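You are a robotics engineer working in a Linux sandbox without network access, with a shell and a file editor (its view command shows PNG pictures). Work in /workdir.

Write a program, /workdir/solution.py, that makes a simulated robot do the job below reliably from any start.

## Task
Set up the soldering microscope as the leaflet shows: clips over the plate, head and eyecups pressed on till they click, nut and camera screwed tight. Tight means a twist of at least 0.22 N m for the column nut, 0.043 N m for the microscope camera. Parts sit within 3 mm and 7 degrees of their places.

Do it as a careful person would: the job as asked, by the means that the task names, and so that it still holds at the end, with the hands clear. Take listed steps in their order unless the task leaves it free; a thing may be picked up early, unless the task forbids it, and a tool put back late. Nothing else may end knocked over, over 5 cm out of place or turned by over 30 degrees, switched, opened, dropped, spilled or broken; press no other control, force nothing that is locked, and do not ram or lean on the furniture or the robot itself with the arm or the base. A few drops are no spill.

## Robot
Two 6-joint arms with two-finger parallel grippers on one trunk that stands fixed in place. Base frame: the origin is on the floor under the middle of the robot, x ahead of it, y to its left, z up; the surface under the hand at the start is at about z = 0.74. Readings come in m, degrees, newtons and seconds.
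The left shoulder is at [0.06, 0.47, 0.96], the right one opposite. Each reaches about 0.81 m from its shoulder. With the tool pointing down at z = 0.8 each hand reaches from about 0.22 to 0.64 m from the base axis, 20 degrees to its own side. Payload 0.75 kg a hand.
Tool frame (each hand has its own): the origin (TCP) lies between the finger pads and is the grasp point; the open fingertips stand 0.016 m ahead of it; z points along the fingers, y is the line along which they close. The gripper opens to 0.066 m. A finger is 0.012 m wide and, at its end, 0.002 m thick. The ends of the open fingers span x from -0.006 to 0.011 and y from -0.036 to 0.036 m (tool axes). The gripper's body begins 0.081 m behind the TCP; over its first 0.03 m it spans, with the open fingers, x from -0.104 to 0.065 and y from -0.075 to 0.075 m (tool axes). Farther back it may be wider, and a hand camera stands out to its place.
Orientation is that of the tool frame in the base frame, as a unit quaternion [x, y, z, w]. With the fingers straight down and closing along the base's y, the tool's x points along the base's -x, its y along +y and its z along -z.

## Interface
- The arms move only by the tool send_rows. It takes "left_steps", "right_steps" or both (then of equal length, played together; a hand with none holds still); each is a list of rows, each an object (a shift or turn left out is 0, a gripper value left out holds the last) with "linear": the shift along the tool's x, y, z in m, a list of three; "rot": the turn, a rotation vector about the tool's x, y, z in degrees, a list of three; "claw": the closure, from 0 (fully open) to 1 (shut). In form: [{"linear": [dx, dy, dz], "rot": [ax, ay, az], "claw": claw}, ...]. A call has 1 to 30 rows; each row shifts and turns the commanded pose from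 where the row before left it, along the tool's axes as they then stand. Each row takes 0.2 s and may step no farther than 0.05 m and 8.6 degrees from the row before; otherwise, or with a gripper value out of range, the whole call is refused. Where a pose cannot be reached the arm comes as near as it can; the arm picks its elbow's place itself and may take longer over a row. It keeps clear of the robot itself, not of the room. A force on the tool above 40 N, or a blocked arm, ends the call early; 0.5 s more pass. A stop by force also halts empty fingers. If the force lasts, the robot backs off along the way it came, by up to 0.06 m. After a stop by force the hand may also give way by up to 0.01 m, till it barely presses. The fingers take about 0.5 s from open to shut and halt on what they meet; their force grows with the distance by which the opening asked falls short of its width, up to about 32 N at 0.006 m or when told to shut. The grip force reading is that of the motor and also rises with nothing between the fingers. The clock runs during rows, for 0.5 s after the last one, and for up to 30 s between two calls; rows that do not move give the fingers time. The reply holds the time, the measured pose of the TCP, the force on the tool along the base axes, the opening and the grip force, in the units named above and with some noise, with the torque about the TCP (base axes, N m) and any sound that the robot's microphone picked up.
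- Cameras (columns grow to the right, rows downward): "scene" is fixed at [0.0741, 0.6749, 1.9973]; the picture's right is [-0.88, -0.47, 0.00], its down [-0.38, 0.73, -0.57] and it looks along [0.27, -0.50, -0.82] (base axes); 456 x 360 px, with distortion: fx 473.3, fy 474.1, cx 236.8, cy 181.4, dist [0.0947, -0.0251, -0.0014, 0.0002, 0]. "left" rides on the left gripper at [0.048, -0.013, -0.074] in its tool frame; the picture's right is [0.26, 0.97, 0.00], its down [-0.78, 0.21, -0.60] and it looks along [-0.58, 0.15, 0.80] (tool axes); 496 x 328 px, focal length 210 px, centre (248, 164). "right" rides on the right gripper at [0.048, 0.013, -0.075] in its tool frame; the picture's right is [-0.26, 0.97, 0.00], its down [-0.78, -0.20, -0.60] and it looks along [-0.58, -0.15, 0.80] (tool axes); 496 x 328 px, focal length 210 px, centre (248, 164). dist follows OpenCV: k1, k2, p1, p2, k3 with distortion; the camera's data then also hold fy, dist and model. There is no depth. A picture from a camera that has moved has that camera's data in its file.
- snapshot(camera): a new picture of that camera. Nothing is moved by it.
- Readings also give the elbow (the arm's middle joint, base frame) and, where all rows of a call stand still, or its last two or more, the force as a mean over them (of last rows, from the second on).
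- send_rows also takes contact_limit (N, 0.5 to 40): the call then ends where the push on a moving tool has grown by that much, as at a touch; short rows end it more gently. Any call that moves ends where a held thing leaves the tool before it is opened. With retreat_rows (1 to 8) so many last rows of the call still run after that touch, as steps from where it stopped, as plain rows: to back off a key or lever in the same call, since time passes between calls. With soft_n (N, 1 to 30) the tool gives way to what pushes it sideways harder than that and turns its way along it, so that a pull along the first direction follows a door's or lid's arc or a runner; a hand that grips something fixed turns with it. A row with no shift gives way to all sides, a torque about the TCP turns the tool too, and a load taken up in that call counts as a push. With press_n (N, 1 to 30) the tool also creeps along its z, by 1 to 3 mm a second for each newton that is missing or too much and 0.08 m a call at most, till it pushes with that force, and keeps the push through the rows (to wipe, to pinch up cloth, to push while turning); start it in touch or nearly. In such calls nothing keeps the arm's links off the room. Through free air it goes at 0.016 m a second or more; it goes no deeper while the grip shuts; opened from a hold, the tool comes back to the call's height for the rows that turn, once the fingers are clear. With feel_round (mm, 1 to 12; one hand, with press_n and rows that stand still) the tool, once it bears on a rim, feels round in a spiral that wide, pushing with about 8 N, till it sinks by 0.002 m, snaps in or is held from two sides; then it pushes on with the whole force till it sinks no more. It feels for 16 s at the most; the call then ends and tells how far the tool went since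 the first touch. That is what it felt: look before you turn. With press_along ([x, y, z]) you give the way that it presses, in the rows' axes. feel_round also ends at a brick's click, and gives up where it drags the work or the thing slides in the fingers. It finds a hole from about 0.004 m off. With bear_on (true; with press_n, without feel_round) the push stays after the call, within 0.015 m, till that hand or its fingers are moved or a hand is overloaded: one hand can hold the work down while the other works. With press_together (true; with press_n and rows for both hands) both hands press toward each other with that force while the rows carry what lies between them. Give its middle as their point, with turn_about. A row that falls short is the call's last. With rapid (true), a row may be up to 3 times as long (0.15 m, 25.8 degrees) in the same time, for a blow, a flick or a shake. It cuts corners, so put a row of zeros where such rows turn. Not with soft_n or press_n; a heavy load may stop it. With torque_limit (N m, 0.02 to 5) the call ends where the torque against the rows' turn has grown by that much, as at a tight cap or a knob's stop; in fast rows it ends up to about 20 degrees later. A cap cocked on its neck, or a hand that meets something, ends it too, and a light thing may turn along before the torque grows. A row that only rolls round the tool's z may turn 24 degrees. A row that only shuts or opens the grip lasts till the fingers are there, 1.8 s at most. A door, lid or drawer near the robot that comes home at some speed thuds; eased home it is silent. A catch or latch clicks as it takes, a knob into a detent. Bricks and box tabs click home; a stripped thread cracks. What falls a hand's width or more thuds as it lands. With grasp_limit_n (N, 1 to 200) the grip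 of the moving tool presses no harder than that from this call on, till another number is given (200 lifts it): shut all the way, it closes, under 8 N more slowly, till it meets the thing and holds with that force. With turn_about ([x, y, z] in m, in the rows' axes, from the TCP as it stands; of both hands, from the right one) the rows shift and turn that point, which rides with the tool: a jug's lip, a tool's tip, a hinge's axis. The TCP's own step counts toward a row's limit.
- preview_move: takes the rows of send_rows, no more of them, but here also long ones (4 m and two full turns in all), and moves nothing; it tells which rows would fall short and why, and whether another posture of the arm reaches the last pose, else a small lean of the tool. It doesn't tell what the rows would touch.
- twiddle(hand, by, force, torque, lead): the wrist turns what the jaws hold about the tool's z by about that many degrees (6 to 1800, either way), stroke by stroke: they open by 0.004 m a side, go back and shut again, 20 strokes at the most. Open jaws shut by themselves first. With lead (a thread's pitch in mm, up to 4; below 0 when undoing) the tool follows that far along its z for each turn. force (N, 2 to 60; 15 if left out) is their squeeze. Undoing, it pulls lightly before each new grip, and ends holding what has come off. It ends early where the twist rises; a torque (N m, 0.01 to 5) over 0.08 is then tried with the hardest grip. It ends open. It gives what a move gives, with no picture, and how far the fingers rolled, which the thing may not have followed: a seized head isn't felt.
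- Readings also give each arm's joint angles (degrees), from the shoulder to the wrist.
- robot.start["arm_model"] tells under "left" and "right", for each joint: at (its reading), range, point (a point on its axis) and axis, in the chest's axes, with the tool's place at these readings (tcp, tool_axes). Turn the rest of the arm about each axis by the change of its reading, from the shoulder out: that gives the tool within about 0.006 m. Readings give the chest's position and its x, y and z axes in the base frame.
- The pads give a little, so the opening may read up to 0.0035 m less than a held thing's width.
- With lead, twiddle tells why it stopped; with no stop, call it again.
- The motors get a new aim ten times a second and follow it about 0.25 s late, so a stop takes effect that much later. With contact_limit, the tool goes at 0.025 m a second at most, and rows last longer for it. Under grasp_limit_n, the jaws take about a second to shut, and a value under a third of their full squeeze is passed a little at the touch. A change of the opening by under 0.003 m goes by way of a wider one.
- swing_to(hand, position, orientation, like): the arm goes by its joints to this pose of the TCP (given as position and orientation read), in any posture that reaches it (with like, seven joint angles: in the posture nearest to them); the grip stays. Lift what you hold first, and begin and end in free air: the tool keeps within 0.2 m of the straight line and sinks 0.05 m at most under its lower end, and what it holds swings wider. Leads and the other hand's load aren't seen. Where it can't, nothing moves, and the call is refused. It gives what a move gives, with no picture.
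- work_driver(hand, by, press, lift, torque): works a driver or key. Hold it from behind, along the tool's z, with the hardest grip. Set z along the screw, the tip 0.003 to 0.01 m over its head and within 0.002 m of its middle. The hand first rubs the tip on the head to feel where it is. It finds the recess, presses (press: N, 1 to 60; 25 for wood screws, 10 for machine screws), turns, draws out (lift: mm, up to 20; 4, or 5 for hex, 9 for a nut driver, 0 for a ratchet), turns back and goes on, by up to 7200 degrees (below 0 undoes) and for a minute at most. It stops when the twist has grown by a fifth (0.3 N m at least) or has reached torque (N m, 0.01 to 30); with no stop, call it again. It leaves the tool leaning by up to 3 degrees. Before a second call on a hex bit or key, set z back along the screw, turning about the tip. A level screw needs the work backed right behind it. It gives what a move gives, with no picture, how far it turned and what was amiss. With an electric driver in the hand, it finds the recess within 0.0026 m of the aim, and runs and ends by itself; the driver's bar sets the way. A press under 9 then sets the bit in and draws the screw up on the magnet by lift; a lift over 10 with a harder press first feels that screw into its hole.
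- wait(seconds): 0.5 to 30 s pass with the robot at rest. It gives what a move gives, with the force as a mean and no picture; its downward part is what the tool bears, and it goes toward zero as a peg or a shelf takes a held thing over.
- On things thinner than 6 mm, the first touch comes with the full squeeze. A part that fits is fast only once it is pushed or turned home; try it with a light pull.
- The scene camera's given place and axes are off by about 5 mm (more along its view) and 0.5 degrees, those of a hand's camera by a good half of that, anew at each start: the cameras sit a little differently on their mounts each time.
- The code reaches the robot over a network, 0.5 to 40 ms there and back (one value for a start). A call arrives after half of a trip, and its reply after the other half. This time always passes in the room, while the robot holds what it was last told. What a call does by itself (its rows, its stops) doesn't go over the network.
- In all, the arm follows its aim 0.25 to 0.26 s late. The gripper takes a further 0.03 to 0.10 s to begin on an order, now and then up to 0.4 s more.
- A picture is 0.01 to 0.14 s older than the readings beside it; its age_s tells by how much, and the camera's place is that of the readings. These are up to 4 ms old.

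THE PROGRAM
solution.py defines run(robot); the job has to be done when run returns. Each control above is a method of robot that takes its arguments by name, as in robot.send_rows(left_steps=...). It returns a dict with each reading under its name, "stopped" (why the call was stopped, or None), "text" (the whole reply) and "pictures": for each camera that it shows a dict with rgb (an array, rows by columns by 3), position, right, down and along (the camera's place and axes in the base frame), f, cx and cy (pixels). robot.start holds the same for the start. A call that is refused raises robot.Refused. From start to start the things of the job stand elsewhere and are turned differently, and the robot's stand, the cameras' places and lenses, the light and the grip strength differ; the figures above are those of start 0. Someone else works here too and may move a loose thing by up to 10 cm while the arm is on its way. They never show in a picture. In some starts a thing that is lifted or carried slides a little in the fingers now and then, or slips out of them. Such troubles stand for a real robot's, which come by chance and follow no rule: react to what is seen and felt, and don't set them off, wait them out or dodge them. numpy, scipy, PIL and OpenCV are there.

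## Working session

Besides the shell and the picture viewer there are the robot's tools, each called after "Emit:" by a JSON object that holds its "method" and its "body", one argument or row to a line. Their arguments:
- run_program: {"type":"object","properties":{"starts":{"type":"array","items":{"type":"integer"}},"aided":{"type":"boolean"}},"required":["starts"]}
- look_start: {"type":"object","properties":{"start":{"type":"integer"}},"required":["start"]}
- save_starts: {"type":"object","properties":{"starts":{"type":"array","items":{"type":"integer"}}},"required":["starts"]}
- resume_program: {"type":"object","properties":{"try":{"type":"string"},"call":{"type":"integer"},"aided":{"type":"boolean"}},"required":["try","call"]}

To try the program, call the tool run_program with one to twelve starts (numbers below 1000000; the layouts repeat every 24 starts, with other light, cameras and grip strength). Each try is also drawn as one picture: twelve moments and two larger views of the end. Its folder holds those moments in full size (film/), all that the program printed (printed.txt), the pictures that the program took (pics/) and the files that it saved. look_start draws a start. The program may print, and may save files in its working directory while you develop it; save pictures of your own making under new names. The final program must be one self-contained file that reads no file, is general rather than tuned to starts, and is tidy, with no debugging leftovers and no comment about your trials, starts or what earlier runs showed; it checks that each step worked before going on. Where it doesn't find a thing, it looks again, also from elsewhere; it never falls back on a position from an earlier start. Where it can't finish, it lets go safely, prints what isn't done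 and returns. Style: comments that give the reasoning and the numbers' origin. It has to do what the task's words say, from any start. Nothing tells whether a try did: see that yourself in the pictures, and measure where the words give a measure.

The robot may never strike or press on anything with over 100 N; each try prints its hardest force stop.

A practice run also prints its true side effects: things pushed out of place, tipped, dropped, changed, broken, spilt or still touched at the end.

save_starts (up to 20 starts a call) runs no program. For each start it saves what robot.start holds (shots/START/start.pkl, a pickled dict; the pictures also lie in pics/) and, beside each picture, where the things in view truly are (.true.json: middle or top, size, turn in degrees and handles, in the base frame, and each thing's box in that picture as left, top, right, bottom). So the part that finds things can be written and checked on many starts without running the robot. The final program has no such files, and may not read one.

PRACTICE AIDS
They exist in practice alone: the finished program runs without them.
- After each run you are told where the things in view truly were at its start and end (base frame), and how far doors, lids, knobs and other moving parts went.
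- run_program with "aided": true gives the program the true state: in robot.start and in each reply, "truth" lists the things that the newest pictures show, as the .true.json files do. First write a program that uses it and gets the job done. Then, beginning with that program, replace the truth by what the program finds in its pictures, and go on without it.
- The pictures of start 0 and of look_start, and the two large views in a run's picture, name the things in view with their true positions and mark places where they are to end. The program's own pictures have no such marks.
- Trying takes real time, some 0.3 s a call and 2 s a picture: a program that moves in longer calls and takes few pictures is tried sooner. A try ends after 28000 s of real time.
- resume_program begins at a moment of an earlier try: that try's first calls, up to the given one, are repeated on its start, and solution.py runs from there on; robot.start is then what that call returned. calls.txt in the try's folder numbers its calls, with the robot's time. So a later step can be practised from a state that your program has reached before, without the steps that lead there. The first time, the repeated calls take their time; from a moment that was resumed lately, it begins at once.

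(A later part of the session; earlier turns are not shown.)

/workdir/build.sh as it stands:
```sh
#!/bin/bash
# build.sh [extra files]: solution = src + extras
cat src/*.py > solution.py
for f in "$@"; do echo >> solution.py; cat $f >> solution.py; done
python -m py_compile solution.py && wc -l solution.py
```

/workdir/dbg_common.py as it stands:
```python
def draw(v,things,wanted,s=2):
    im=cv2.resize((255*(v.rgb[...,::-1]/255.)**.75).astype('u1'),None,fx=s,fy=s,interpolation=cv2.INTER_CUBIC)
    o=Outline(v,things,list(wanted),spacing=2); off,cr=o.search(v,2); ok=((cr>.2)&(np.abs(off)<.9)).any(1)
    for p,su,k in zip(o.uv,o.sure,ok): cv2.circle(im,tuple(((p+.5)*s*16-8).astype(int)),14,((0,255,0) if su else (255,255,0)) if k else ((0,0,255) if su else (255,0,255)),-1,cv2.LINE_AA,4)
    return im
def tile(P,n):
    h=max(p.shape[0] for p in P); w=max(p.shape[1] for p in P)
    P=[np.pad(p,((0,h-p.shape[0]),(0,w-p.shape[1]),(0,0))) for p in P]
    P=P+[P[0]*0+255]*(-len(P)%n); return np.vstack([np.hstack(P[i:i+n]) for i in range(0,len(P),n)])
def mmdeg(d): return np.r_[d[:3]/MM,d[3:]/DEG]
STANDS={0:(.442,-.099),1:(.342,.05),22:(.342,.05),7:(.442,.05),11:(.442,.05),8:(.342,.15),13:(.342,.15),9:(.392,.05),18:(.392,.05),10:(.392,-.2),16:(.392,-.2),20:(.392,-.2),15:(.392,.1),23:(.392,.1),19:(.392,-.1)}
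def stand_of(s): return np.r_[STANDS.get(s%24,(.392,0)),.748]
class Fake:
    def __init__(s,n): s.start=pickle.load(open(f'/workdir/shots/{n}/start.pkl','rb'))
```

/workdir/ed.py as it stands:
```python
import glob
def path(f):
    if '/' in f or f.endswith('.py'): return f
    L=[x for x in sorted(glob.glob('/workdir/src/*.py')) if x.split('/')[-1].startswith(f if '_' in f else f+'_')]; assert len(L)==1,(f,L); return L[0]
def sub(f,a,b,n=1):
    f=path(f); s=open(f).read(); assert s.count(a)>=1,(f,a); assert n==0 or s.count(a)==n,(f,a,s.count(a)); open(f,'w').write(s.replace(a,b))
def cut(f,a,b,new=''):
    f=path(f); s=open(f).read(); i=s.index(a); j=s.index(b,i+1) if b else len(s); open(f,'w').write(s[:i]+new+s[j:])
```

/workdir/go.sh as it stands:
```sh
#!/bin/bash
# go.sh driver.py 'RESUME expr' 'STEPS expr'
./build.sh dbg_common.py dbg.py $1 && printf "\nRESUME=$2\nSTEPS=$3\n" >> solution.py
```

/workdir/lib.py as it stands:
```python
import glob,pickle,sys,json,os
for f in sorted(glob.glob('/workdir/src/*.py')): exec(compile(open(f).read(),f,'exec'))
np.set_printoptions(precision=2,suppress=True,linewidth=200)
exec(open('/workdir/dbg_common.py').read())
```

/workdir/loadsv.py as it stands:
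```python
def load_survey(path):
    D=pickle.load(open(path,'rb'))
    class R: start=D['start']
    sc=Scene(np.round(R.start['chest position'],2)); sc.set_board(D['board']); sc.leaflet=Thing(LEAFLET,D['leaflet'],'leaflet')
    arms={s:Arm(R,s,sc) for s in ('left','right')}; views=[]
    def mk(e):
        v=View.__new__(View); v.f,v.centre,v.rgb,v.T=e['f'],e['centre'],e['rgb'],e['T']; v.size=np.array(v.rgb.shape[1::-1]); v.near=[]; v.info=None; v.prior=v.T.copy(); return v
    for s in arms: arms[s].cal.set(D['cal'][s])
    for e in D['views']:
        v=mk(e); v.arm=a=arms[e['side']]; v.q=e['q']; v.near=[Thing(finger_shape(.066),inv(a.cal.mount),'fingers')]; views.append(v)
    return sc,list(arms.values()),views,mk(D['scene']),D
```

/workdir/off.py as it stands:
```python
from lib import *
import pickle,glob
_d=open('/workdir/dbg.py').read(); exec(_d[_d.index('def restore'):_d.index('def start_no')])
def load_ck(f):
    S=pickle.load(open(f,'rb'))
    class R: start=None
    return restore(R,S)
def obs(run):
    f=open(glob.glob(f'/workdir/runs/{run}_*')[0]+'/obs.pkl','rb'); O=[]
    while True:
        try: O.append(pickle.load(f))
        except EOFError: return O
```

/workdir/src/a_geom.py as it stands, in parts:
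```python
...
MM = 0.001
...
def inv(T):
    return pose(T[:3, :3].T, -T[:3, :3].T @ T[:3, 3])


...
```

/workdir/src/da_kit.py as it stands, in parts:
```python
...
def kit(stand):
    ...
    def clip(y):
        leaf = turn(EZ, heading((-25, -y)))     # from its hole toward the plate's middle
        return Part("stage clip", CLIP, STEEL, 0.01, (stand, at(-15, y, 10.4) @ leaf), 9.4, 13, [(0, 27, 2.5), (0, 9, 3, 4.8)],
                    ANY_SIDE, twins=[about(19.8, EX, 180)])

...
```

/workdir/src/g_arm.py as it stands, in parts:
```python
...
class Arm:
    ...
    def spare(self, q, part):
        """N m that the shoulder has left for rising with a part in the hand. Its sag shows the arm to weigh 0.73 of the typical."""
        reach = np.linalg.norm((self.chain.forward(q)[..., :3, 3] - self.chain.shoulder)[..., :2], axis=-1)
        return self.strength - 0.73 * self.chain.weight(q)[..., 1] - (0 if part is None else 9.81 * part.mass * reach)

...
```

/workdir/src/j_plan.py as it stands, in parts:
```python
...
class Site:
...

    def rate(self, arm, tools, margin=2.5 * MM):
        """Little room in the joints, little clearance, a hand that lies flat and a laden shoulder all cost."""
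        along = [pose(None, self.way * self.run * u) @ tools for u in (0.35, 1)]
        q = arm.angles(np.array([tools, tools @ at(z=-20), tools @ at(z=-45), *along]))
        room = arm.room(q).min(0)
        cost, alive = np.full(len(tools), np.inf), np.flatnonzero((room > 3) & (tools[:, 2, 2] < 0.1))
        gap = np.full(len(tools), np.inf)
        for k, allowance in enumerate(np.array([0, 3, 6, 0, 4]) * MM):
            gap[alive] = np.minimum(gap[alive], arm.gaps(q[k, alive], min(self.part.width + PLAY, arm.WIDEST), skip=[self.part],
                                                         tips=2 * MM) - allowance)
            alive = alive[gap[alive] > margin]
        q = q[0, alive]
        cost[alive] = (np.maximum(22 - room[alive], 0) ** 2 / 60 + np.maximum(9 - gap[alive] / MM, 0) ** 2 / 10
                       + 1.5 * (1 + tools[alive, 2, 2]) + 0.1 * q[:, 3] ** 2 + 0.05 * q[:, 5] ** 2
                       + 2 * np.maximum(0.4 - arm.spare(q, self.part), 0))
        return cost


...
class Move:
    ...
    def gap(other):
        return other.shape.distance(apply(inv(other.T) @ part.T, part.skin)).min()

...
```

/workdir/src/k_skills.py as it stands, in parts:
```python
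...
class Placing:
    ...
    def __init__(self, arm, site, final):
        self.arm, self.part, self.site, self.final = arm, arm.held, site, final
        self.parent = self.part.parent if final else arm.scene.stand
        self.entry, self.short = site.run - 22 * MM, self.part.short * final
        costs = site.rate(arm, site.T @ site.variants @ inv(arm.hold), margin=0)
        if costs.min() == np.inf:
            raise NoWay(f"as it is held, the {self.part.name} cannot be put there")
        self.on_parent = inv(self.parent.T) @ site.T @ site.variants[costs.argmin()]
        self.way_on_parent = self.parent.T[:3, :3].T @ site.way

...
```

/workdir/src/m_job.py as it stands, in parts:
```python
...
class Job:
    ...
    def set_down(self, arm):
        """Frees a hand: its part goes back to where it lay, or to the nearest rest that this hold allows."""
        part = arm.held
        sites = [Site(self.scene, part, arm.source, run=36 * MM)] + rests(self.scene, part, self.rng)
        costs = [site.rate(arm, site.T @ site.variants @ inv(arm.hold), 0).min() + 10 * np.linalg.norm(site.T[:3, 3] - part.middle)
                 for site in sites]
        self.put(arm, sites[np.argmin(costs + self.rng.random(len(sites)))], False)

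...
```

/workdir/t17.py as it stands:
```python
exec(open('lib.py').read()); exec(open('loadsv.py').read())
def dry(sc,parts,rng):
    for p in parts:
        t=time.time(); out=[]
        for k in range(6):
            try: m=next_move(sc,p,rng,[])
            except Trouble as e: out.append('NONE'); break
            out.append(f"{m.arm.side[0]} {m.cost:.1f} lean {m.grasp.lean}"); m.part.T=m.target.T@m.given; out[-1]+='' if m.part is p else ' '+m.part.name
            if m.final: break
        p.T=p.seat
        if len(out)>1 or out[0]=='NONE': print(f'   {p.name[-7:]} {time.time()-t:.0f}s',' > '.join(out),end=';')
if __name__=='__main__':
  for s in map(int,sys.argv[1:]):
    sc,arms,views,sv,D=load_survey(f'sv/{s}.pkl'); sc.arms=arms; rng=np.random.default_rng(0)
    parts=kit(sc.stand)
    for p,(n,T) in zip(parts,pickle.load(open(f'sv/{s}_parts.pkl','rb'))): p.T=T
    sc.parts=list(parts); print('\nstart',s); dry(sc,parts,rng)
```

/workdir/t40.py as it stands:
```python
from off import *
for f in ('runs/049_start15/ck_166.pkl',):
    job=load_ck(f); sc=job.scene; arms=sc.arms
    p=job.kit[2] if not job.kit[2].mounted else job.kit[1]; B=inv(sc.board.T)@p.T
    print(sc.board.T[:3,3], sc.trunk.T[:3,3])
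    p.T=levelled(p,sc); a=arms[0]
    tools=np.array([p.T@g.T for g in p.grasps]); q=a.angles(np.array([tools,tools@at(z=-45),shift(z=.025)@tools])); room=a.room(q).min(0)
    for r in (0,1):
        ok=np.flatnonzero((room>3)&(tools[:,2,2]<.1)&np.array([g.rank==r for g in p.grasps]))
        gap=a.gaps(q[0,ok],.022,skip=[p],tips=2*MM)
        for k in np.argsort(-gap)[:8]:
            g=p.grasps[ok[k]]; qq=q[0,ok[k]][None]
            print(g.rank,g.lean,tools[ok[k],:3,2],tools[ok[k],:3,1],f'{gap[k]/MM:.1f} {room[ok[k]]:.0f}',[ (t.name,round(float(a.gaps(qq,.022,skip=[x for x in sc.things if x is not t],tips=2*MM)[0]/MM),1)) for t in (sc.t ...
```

View /workdir/v/a.jpg

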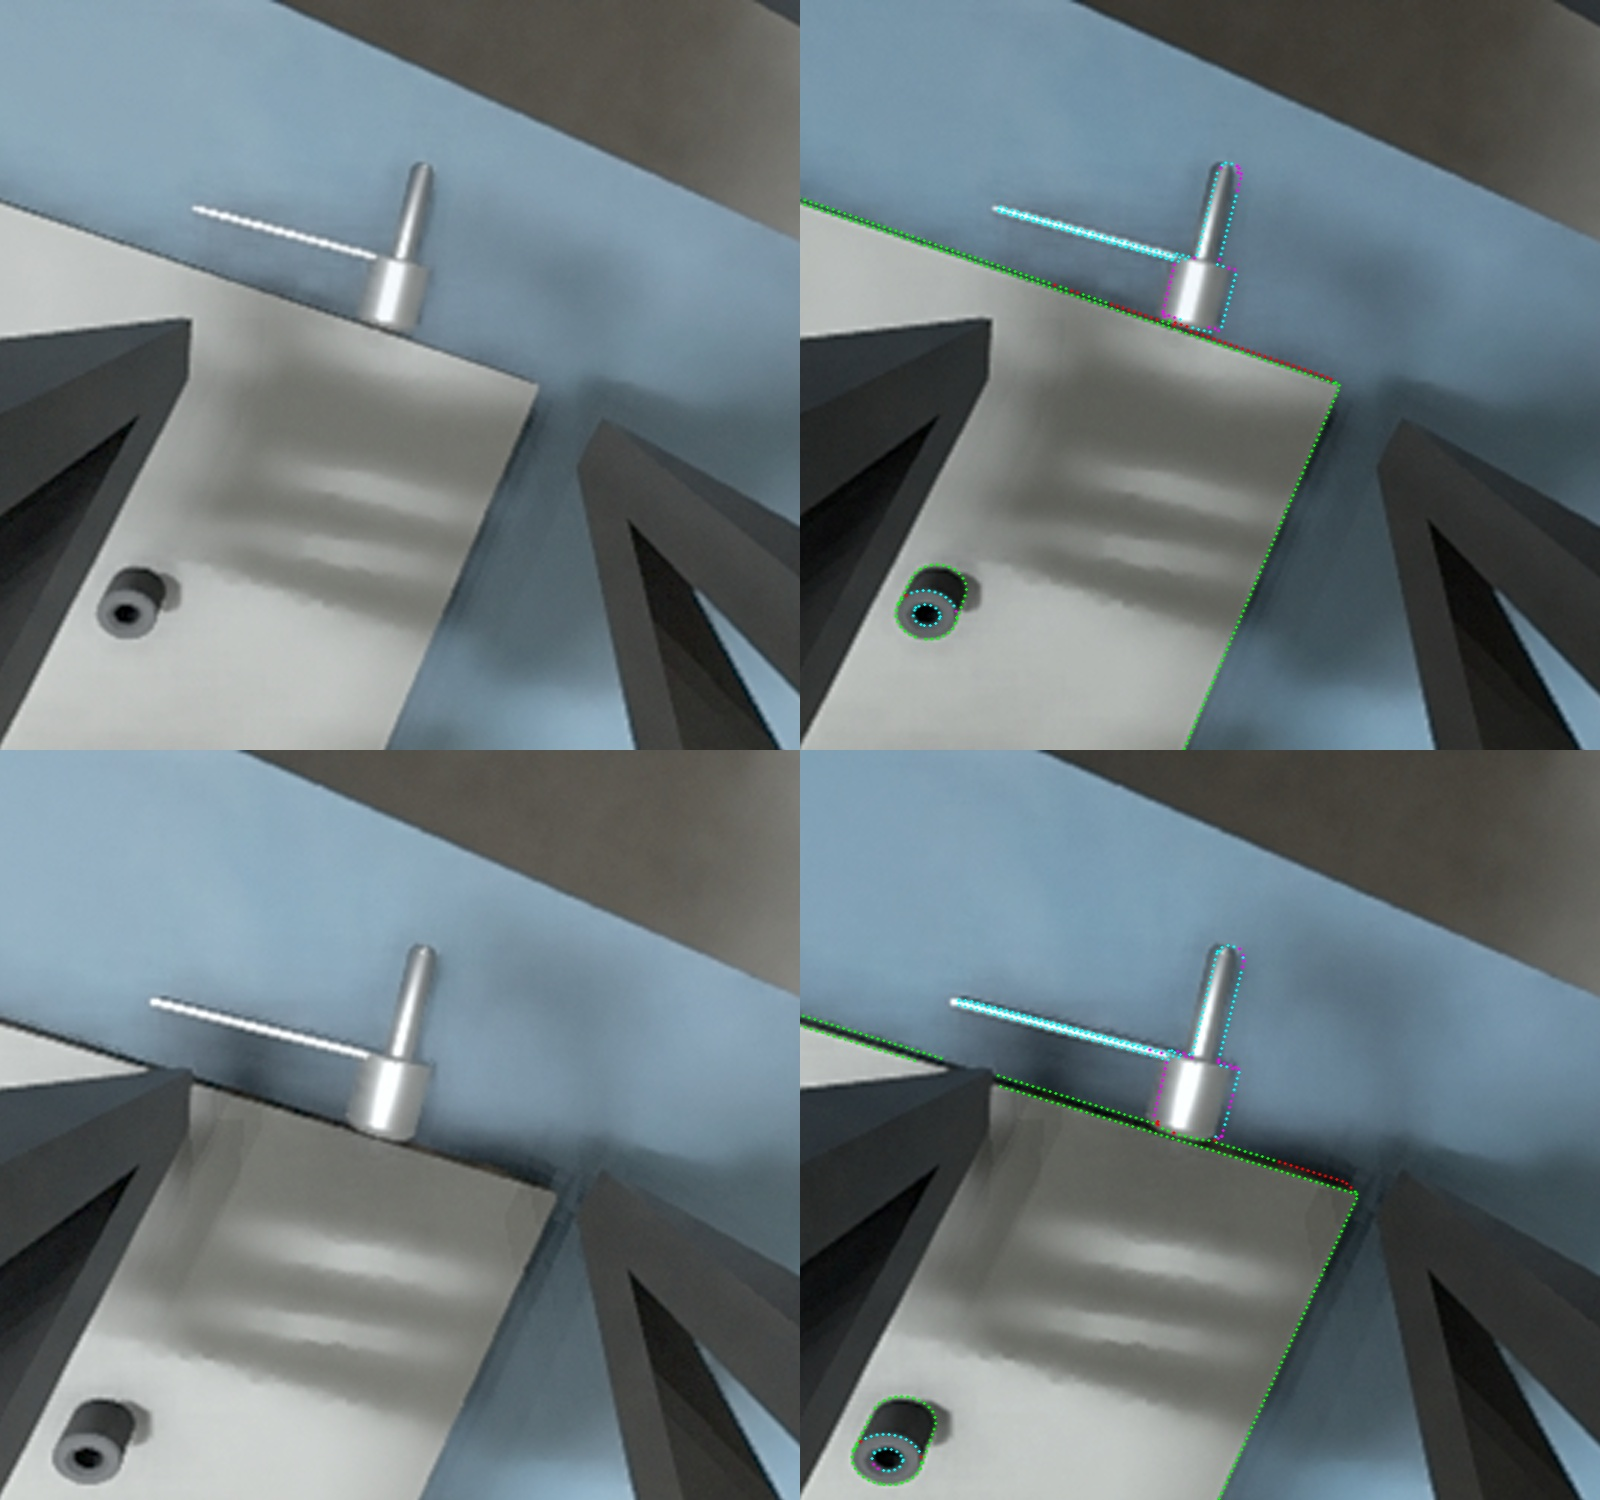

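```bash
cd /workdir && cat > e.py <<'E'
from ed import *
sub('da_kit','(0, 9, 3, 4.8)]','(0, 5.5, 3, 4.8)]')
sub('j_p','''    def rate(self, arm, tools, margin=2.5 * MM):
        """Little room in the joints, little clearance, a hand that lies flat and a laden shoulder all cost."""''','''    def rate(self, arm, tools):
        """Little room in the joints, little clearance, a hand that lies flat and a laden shoulder all cost.
        A gap no wider than the hand's aim is good (2.5 mm) is the last resort."""''')
sub('j_p','alive = alive[gap[alive] > margin]','alive = alive[gap[alive] > 0]')
sub('j_p','''                       + 2 * np.maximum(0.4 - arm.spare(q, self.part), 0))''','''                       + 2 * np.maximum(0.4 - arm.spare(q, self.part), 0) + 80 * (gap[alive] < 2.5 * MM))''')
sub('k_sk','site.T @ site.variants @ inv(arm.hold), margin=0)','site.T @ site.variants @ inv(arm.hold))')
sub('m_job','site.T @ site.variants @ inv(arm.hold), 0).min()','site.T @ site.variants @ inv(arm.hold)).min()')
E
python e.py && python t40.py && (time timeout 550 python t17.py 15 21 0 4 9 17 20) 2>&1 | tail -30
```

```text
[0.37 0.1  0.75] [-0.   -0.    0.96]
0 60 [-0.49 -0.2  -0.85] [-0.07  0.98 -0.19] 2.0 43 [('table', 5.7), ('board', 2.0), ('trunk', 30.0)]
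0 -60 [-0.49 -0.2  -0.85] [ 0.07 -0.98  0.19] 1.7 5 [('table', 5.3), ('board', 1.7), ('trunk', 28.9)]
0 75 [-0.26  0.05 -0.96] [-0.08  0.99  0.07] 1.7 27 [('table', 8.0), ('board', 1.7), ('trunk', 3.8)]
0 -60 [-0.5   0.02 -0.86] [ 0.08 -0.99 -0.07] 1.0 6 [('table', 6.7), ('board', 1.0), ('trunk', 30.0)]
0 -45 [-0.71 -0.   -0.71] [ 0.08 -0.99 -0.07] 0.5 4 [('table', 6.0), ('board', 0.5), ('trunk', 30.0)]
0 -50 [-0.63 -0.19 -0.75] [ 0.07 -0.98  0.19] 0.2 4 [('table', 4.7), ('board', 0.2), ('trunk', 30.0)]
0 -50 [-0.64  0.   -0.76] [ 0.08 -0.99 -0.07] 0.2 4 [('table', 6.2), ('board', 0.2), ('trunk', 30.0)]
0 75 [-0.28  0.29 -0.91] [-0.07  0.94  0.33] -0.2 34 [('table', 5.0), ('board', -0.2), ('trunk', 3.3)]
1 60 [-0.5   0.02 -0.86] [-0.08  0.99  0.07] 6.7 39 [('table', 6.7), ('board', 10.1), ('trunk', 10.3)]
1 -60 [-0.5   0.02 -0.86] [ 0.08 -0.99 -0.07] 6.3 6 [('table', 6.3), ('board', 11.4), ('trunk', 12.4)]
1 60 [-0.49 -0.2  -0.85] [-0.07  0.98 -0.19] 5.3 38 [('table', 5.3), ('board', 10.0), ('trunk', 6.0)]
1 -60 [-0.49 -0.2  -0.85] [ 0.07 -0.98  0.19] 4.8 5 [('table', 4.8), ('board', 11.7), ('trunk', 7.1)]
1 -60 [-0.47 -0.42 -0.78] [ 0.07 -0.9   0.44] 2.2 26 [('table', 2.2), ('board', 6.1), ('trunk', 7.5)]
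1 -75 [-0.28  0.29 -0.91] [ 0.07 -0.94 -0.33] -1.6 32 [('table', 4.3), ('board', 12.2), ('trunk', -1.6)]
1 -60 [-0.46 -0.6  -0.65] [ 0.06 -0.75  0.66] -10.0 38 [('table', -0.5), ('board', 1.6), ('trunk', -10.0)]
1 75 [-0.26  0.05 -0.96] [-0.08  0.99  0.07] -10.6 24 [('table', 7.5), ('board', 14.8), ('trunk', -10.6)]

start 15
   ge clip 12s l 4.4 lean -90 > l 6.7 lean 50;   ge clip 14s l 4.7 lean 60 > l 6.2 lean -50 > l 0.1 lean 0;   om body 25s r 2.6 lean 30 microscope head > r 10.6 lean -120 > r 3.0 lean 40 > r 2.0 lean -30;
start 21
   ge clip 12s l 7.7 lean 60 > r 0.1 lean 0;   om body 10s r 4.4 lean -40 > r 0.6 lean 10;   yepiece 6s r 4.8 lean 135 > r 3.3 lean 50;
start 0
   ge clip 12s l 9.8 lean 50 > r 0.1 lean 0;    spacer 4s l 0.0 lean 0 > r 2.1 lean 30;   cus arm 13s l 1.5 lean 20 > l 1.7 lean 30 > l 1.7 lean -20 > r 4.3 lean -30 > r 1.0 lean -10;
start 4
   ge clip 11s l 3.7 lean 90 > l 4.3 lean 45;   ge clip 13s r 7.0 lean 50 > r 0.1 lean 0;    collar 3s r 0.2 lean 0 > r 2.8 lean -20;
start 9
   ge clip 13s l 5.4 lean 90 > l 6.4 lean 60;   ge clip 18s l 3.1 lean 75 > l 6.0 lean -50 > r 0.7 lean 10;
start 17
   ge clip 13s l 4.0 lean 90 > l 4.8 lean -40;   ge clip 28s l 3.3 lean -90 > l 5.8 lean -50 > r 0.1 lean 0;   om body 5s r 6.7 lean 120 > r 4.2 lean 45;
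start 20
   ge clip 15s r 4.5 lean -45 > r 0.1 lean 0;   umn nut 7s l 0.2 lean 0 > r 0.0 lean 0;
real	5m11.357s
user	4m46.093s
sys	0m1.390s
```

```bash
cd /workdir && ./go.sh x3.py None 'range(16)' && cat x3.py | head -5
```

```text
2732 solution.py
def run(robot):
    job=begin(robot,RESUME)
    try:
        if not RESUME:
            job.survey(); say('survey',[round(float(getattr(p,'score',0)),2) for p in job.kit],len(job.scene.parts)); checkpoint(job,'survey')
```

Emit:
{"method": "run_program", "body": {
  "starts": [15,1,10,17],
  "aided": true
}}

```text
start 15: the program ran to its end; ended at 1732 s after 1062 calls; force stops 2, the hardest at 43 N; side effects: none; picture: runs/050_start15/film.png
truly, at the start (base frame, m): stage plate middle [0.321, 0.501, 0.75], turned -20.0 degrees; stage clip middle [0.488, 0.255, 0.753], turned 125.0 degrees; stage clip middle [0.231, 0.424, 0.745], turned 94.0 degrees; long spacer middle [0.325, 0.29, 0.785], turned -123.0 degrees; focus arm middle [0.444, 0.336, 0.773], turned -90.0 degrees; red collar middle [0.429, 0.254, 0.754], turned -42.0 degrees; ring light middle [0.402, 0.426, 0.762], turned -90.0 degrees; zoom body middle [0.615, -0.059, 0.766], turned -71.0 degrees; eyepiece middle [0.314, -0.065, 0.773], turned 12.0 degrees; eyepiece middle [0.318, -0.39, 0.755], turned 155.0 degrees; camera adapter middle [0.486, -0.183, 0.776], turned 146.0 degrees; column nut middle [0.492, 0.436, 0.756], turned -90.0 degrees; microscope head middle [0.607, -0.126, 0.776], turned -154.0 degrees; eyecup middle [0.243, 0.067, 0.755], turned 97.0 degrees; eyecup middle [0.566, 0.137, 0.748], turned -55.0 degrees; microscope camera middle [0.473, -0.275, 0.769], turned -139.0 degrees
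truly, at the end (base frame, m): stage plate middle [0.354, 0.1, 0.773], turned -106.0 degrees; stage clip middle [0.37, 0.134, 0.776], turned -28.0 degrees; long spacer middle [0.459, 0.1, 0.819], turned -90.0 degrees; focus arm middle [0.4, 0.101, 0.882], turned -90.0 degrees; red collar middle [0.459, 0.1, 0.913], turned 0.0 degrees; ring light middle [0.354, 0.101, 0.865], turned -125.0 degrees; zoom body middle [0.361, 0.102, 0.891], turned -92.0 degrees; eyepiece middle [0.321, 0.134, 0.996], turned -73.0 degrees; eyepiece middle [0.319, 0.072, 0.996], turned -105.0 degrees; camera adapter middle [0.365, 0.102, 0.994], turned -72.0 degrees; column nut middle [0.458, 0.1, 0.927], turned 10.0 degrees; microscope head middle [0.346, 0.102, 0.964], turned -92.0 degrees; eyecup middle [0.308, 0.135, 1.019], turned 128.0 degrees; eyecup middle [0.306, 0.073, 1.019], turned -168.0 degrees; microscope camera middle [0.365, 0.102, 1.038], turned -73.0 degrees
[90] survey [1.15, 0.91, 0.69, 1.21, 0.92, 0.91, 0.87, 1.0, 1.01, 1.02, 1.0, 0.84, 0.91, 0.88, 0.95, 0.96] 16
[152] Trying again: the left arm was stopped: stopped in row 9 (left hand): the force on the tool passed its limit at 43 N (the readings are from after the stop); the commanded pose is now the measured one.
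[164] Trying again: the left arm was stopped: stopped in row 8 (left hand): the force on the tool passed its limit at 40 N (the readings are from after the stop); the commanded pose is now the measured one.
[634] Trying again: the zoom body lies otherwise than it seemed to.
[796] Trying again: the eyecup is not where it was.
[1062] END [] real 2812s cpu 387s

start 1: the program ran to its end; ended at 3176 s after 1218 calls; force stops 0; side effects: none; picture: runs/050_start1/film.png
truly, at the start (base frame, m): stage plate middle [0.232, 0.245, 0.753], turned -33.0 degrees; stage clip middle [0.424, 0.498, 0.745], turned -155.0 degrees; stage clip middle [0.242, 0.367, 0.753], turned 44.0 degrees; long spacer middle [0.477, 0.178, 0.785], turned -9.0 degrees; focus arm middle [0.394, 0.286, 0.773], turned -90.0 degrees; red collar middle [0.311, 0.21, 0.754], turned 102.0 degrees; ring light middle [0.252, 0.43, 0.762], turned 162.0 degrees; zoom body middle [0.533, 0.01, 0.785], turned -167.0 degrees; eyepiece middle [0.372, -0.28, 0.773], turned -45.0 degrees; eyepiece middle [0.336, -0.097, 0.773], turned -67.0 degrees; camera adapter middle [0.209, -0.163, 0.776], turned 75.0 degrees; column nut middle [0.329, 0.468, 0.748], turned 105.0 degrees; microscope head middle [0.465, -0.25, 0.784], turned 145.0 degrees; eyecup middle [0.306, -0.336, 0.754], turned 136.0 degrees; eyecup middle [0.229, -0.275, 0.756], turned 87.0 degrees; microscope camera middle [0.616, -0.073, 0.761], turned -125.0 degrees
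truly, at the end (base frame, m): stage plate middle [0.303, 0.051, 0.773], turned -30.0 degrees; stage clip middle [0.319, 0.017, 0.776], turned -153.0 degrees; long spacer middle [0.407, 0.051, 0.819], turned 0.0 degrees; focus arm middle [0.349, 0.051, 0.881], turned -90.0 degrees; red collar middle [0.407, 0.051, 0.913], turned 90.0 degrees; ring light middle [0.252, 0.43, 0.762], turned 162.0 degrees; zoom body middle [0.533, 0.01, 0.785], turned -167.0 degrees; eyepiece middle [0.372, -0.28, 0.773], turned -45.0 degrees; eyepiece middle [0.336, -0.097, 0.773], turned -67.0 degrees; camera adapter middle [0.209, -0.163, 0.776], turned 75.0 degrees; column nut middle [0.329, 0.468, 0.748], turned 105.0 degrees; microscope head middle [0.465, -0.25, 0.784], turned 145.0 degrees; eyecup middle [0.306, -0.336, 0.754], turned 135.0 degrees; eyecup middle [0.229, -0.275, 0.756], turned 87.0 degrees; microscope camera middle [0.616, -0.073, 0.761], turned -125.0 degrees; microscope stand middle [0.342, 0.051, 0.84], turned -90.0 degrees
[143] survey [0.76, 0.36, 0.44, 1.16, 0.1, 0.85, 0.41, 0.93, 0.17, 0.95, 0.31, 1.02, 0.7, 0.84, 0.78, 0.93] 10
[157] Trying again: the left arm was stopped: stopped in row 7 (left hand): the held thing left the tool; the commanded pose is now the measured one.
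[297] Trying again: the stage clip is nowhere to be seen.
[350] Trying again: the stage clip is not in its place.
[471] Trying again: the stage clip is nowhere to be seen.
[525] Trying again: the stage clip lies otherwise than it seemed to.
[670] Trying again: the focus arm is nowhere to be seen.
[704] Trying again: the focus arm slipped out of the fingers.
[705] Trying again: the left arm was stopped: stopped in row 1 (left hand): the held thing left the tool; the commanded pose is now the measured one.
[789] Trying again: the red collar is not in its place.
[816] Trying again: the red collar is not in its place.
[827] Trying again: the fingers missed the red collar.
[934] Trying again: the red collar is nowhere to be seen.
[1025] Trying again: the red collar is nowhere to be seen.
[1115] Trying again: the red collar is nowhere to be seen.
[1218] Trying again: the red collar is nowhere to be seen.
[1218] s"]))
              ^^^^^^^^^^^^^^^^^^^^^^^^^^^^^^^^^^^^^^^^^^^^^^^^^^^^^^^^^^^^^^^^^^^^^^^^^^^^^^^^^^^^^^^^^^^^^^^^^^^^^^^^^^^^^^^^^^^
  File "solution.py", line 1083, in call
    reply = method(**arguments)
  File "solution.py", line 2593, in g
    if time.time()-DBG['t0']>CAP: raise RuntimeError('time cap')
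                                  ^^^^^^^^^^^^^^^^^^^^^^^^^^^^^^
RuntimeError: time cap

[1218] END ['red collar', 'column nut', 'ring light', 'zoom body', 'microscope head', 'eyepiece', 'eyepiece', 'eyecup', 'eyecup', 'camera adapter', 'microscope camera'] real 4500s cpu 1644s

start 10: the program ran to its end; ended at 1868 s after 1138 calls; force stops 0; side effects: none; picture: runs/050_start10/film.png
truly, at the start (base frame, m): stage plate middle [0.265, -0.037, 0.753], turned -173.0 degrees; stage clip middle [0.29, 0.065, 0.753], turned -2.0 degrees; stage clip middle [0.485, -0.072, 0.753], turned 154.0 degrees; long spacer middle [0.378, 0.258, 0.777], turned 98.0 degrees; focus arm middle [0.444, 0.036, 0.773], turned -90.0 degrees; red collar middle [0.275, 0.221, 0.746], turned 173.0 degrees; ring light middle [0.387, -0.057, 0.762], turned 144.0 degrees; eyepiece middle [0.274, -0.546, 0.773], turned 25.0 degrees; eyepiece middle [0.55, -0.197, 0.765], turned 157.0 degrees; camera adapter middle [0.561, -0.495, 0.768], turned -162.0 degrees; column nut middle [0.488, 0.149, 0.756], turned -176.0 degrees; microscope head middle [0.381, -0.591, 0.782], turned 94.0 degrees; eyecup middle [0.604, -0.353, 0.748], turned -12.0 degrees; eyecup middle [0.487, -0.572, 0.756], turned 151.0 degrees; microscope camera middle [0.484, -0.473, 0.769], turned 153.0 degrees; microscope stand middle [0.392, -0.199, 0.84], turned -90.0 degrees
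truly, at the end (base frame, m): stage plate middle [0.353, -0.197, 0.773], turned 164.0 degrees; stage clip middle [0.369, -0.231, 0.776], turned -153.0 degrees; stage clip middle [0.37, -0.164, 0.776], turned -27.0 degrees; long spacer middle [0.458, -0.198, 0.819], turned -90.0 degrees; focus arm middle [0.4, -0.197, 0.882], turned -91.0 degrees; red collar middle [0.458, -0.198, 0.913], turned 89.0 degrees; ring light middle [0.353, -0.196, 0.865], turned 126.0 degrees; zoom body middle [0.359, -0.196, 0.891], turned -92.0 degrees; eyepiece middle [0.32, -0.163, 0.996], turned 120.0 degrees; eyepiece middle [0.317, -0.225, 0.996], turned -124.0 degrees; camera adapter middle [0.363, -0.197, 0.994], turned -51.0 degrees; column nut middle [0.458, -0.198, 0.927], turned 13.0 degrees; microscope head middle [0.344, -0.195, 0.964], turned -93.0 degrees; eyecup middle [0.304, -0.224, 1.019], turned 106.0 degrees; eyecup middle [0.307, -0.162, 1.019], turned -121.0 degrees; microscope camera middle [0.363, -0.197, 1.038], turned -60.0 degrees
[87] survey [1.07, 0.84, 0.82, 1.03, 0.98, 0.94, 1.02, 0.91, 0.88, 0.97, 1.05, 0.94, 0.96, 0.71, 0.88, 0.98] 16
[831] Trying again: the eyecup is not where it was.
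[853] Trying again: the eyecup is not where it was.
[874] Trying again: the eyecup is not where it was.
[910] Trying again: the eyecup is not where it was.
[1138] END [] real 2963s cpu 424s

start 17: the program ran to its end; ended at 1678 s after 1035 calls; force stops 2, the hardest at 49 N; side effects: none; picture: runs/050_start17/film.png
truly, at the start (base frame, m): stage plate middle [0.267, 0.151, 0.753], turned -168.0 degrees; stage clip middle [0.351, 0.302, 0.753], turned -89.0 degrees; stage clip middle [0.363, 0.116, 0.753], turned -32.0 degrees; long spacer middle [0.303, 0.445, 0.757], turned 38.0 degrees; focus arm middle [0.444, 0.236, 0.773], turned -90.0 degrees; red collar middle [0.427, -0.133, 0.754], turned 39.0 degrees; ring light middle [0.472, 0.348, 0.762], turned 160.0 degrees; zoom body middle [0.628, -0.149, 0.764], turned -90.0 degrees; eyepiece middle [0.311, -0.293, 0.773], turned -51.0 degrees; eyepiece middle [0.458, -0.195, 0.773], turned -132.0 degrees; camera adapter middle [0.262, -0.198, 0.776], turned -7.0 degrees; column nut middle [0.381, 0.459, 0.748], turned -31.0 degrees; microscope head middle [0.493, -0.341, 0.784], turned 149.0 degrees; eyecup middle [0.364, -0.354, 0.756], turned 73.0 degrees; microscope camera middle [0.358, -0.162, 0.769], turned -17.0 degrees; microscope stand middle [0.392, 0.001, 0.84], turned -90.0 degrees
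truly, at the end (base frame, m): focus arm middle [0.399, 0.003, 0.882], turned -91.0 degrees; red collar middle [0.457, 0.002, 0.913], turned -1.0 degrees; zoom body middle [0.358, 0.004, 0.891], turned -93.0 degrees; eyepiece middle [0.316, -0.024, 0.996], turned 25.0 degrees; eyepiece middle [0.32, 0.037, 0.996], turned -67.0 degrees; camera adapter middle [0.362, 0.004, 0.994], turned 144.0 degrees; column nut middle [0.457, 0.002, 0.927], turned 3.0 degrees; microscope head middle [0.343, 0.005, 0.964], turned -94.0 degrees; eyecup middle [0.307, 0.038, 1.019], turned 110.0 degrees; eyecup middle [0.303, -0.024, 1.019], turned 115.0 degrees; microscope camera middle [0.362, 0.004, 1.038], turned -100.0 degrees; folded teal t-shirt middle [0.422, 0.781, 0.769], turned -89.0 degrees; folded teal t-shirt middle [0.418, 0.771, 0.749], turned -91.0 degrees
[86] survey [1.03, 0.83, 0.8, 1.06, 0.93, 0.93, 0.88, 0.93, 0.77, 0.77, 0.87, 0.82, 0.81, 0.81, 0.71, 0.87] 16
[259] Trying again: the long spacer is not where it was.
[288] Trying again: the left arm was stopped: stopped in row 6 (left hand): the force on the tool passed its limit at 49 N (the readings are from after the stop); the commanded pose is now the measured one.
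[298] Trying again: the left arm was stopped: stopped in row 5 (left hand): the force on the tool passed its limit at 46 N (the readings are from after the stop); the commanded pose is now the measured one.
[1035] END [] real 2727s cpu 377s
```

```bash
cd /workdir && ls runs/050_start1/pics | head -70 | tr '\n' ' '; python - <<'E'
import cv2,glob,numpy as np,os
fs=sorted(glob.glob('runs/050_start1/pics/*t.png'))
fs=[f for f in fs if 4<int(os.path.basename(f).split('_')[0])<90][::2][:12]
ims=[cv2.imread(f) for f in fs]
for im,f in zip(ims,fs): cv2.putText(im,os.path.basename(f)[:9],(5,20),0,.6,(0,255,255),2)
cv2.imwrite('v/a.jpg',np.vstack([np.hstack(ims[i:i+3]) for i in range(0,12,3)]))
E
```

```text
000_left.json 000_left.png 000_right.json 000_right.png 000_scene.json 000_scene.png 007_scene.json 007_scene.png 011_left.json 011_left.png 014_left.json 014_left.png 018_left.json 018_left.png 025_right.json 025_right.png 027_right.json 027_right.png 030_right.json 030_right.png 034_right.json 034_right.png 037_right.json 037_right.png 039_right.json 039_right.png 042_right.json 042_right.png 044_right.json 044_right.png 046_right.json 046_right.png 049_right.json 049_right.png 051_right.json 051_right.png 054_right.json 054_right.png 060_left.json 060_left.png 062_left.json 062_left.png 064_left.json 064_left.png 067_left.json 067_left.png 069_left.json 069_left.png 072_left.json 072_left.png 076_left.json 076_left.png 080_left.json 080_left.png 082_left.json 082_left.png 085_left.json 085_left.png 087_left.json 087_left.png 089_left.json 089_left.png 092_left.json 092_left.png 094_left.json 094_left.png 1000_right.json 1000_right.png 1005_left.json 1005_left.png 
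```

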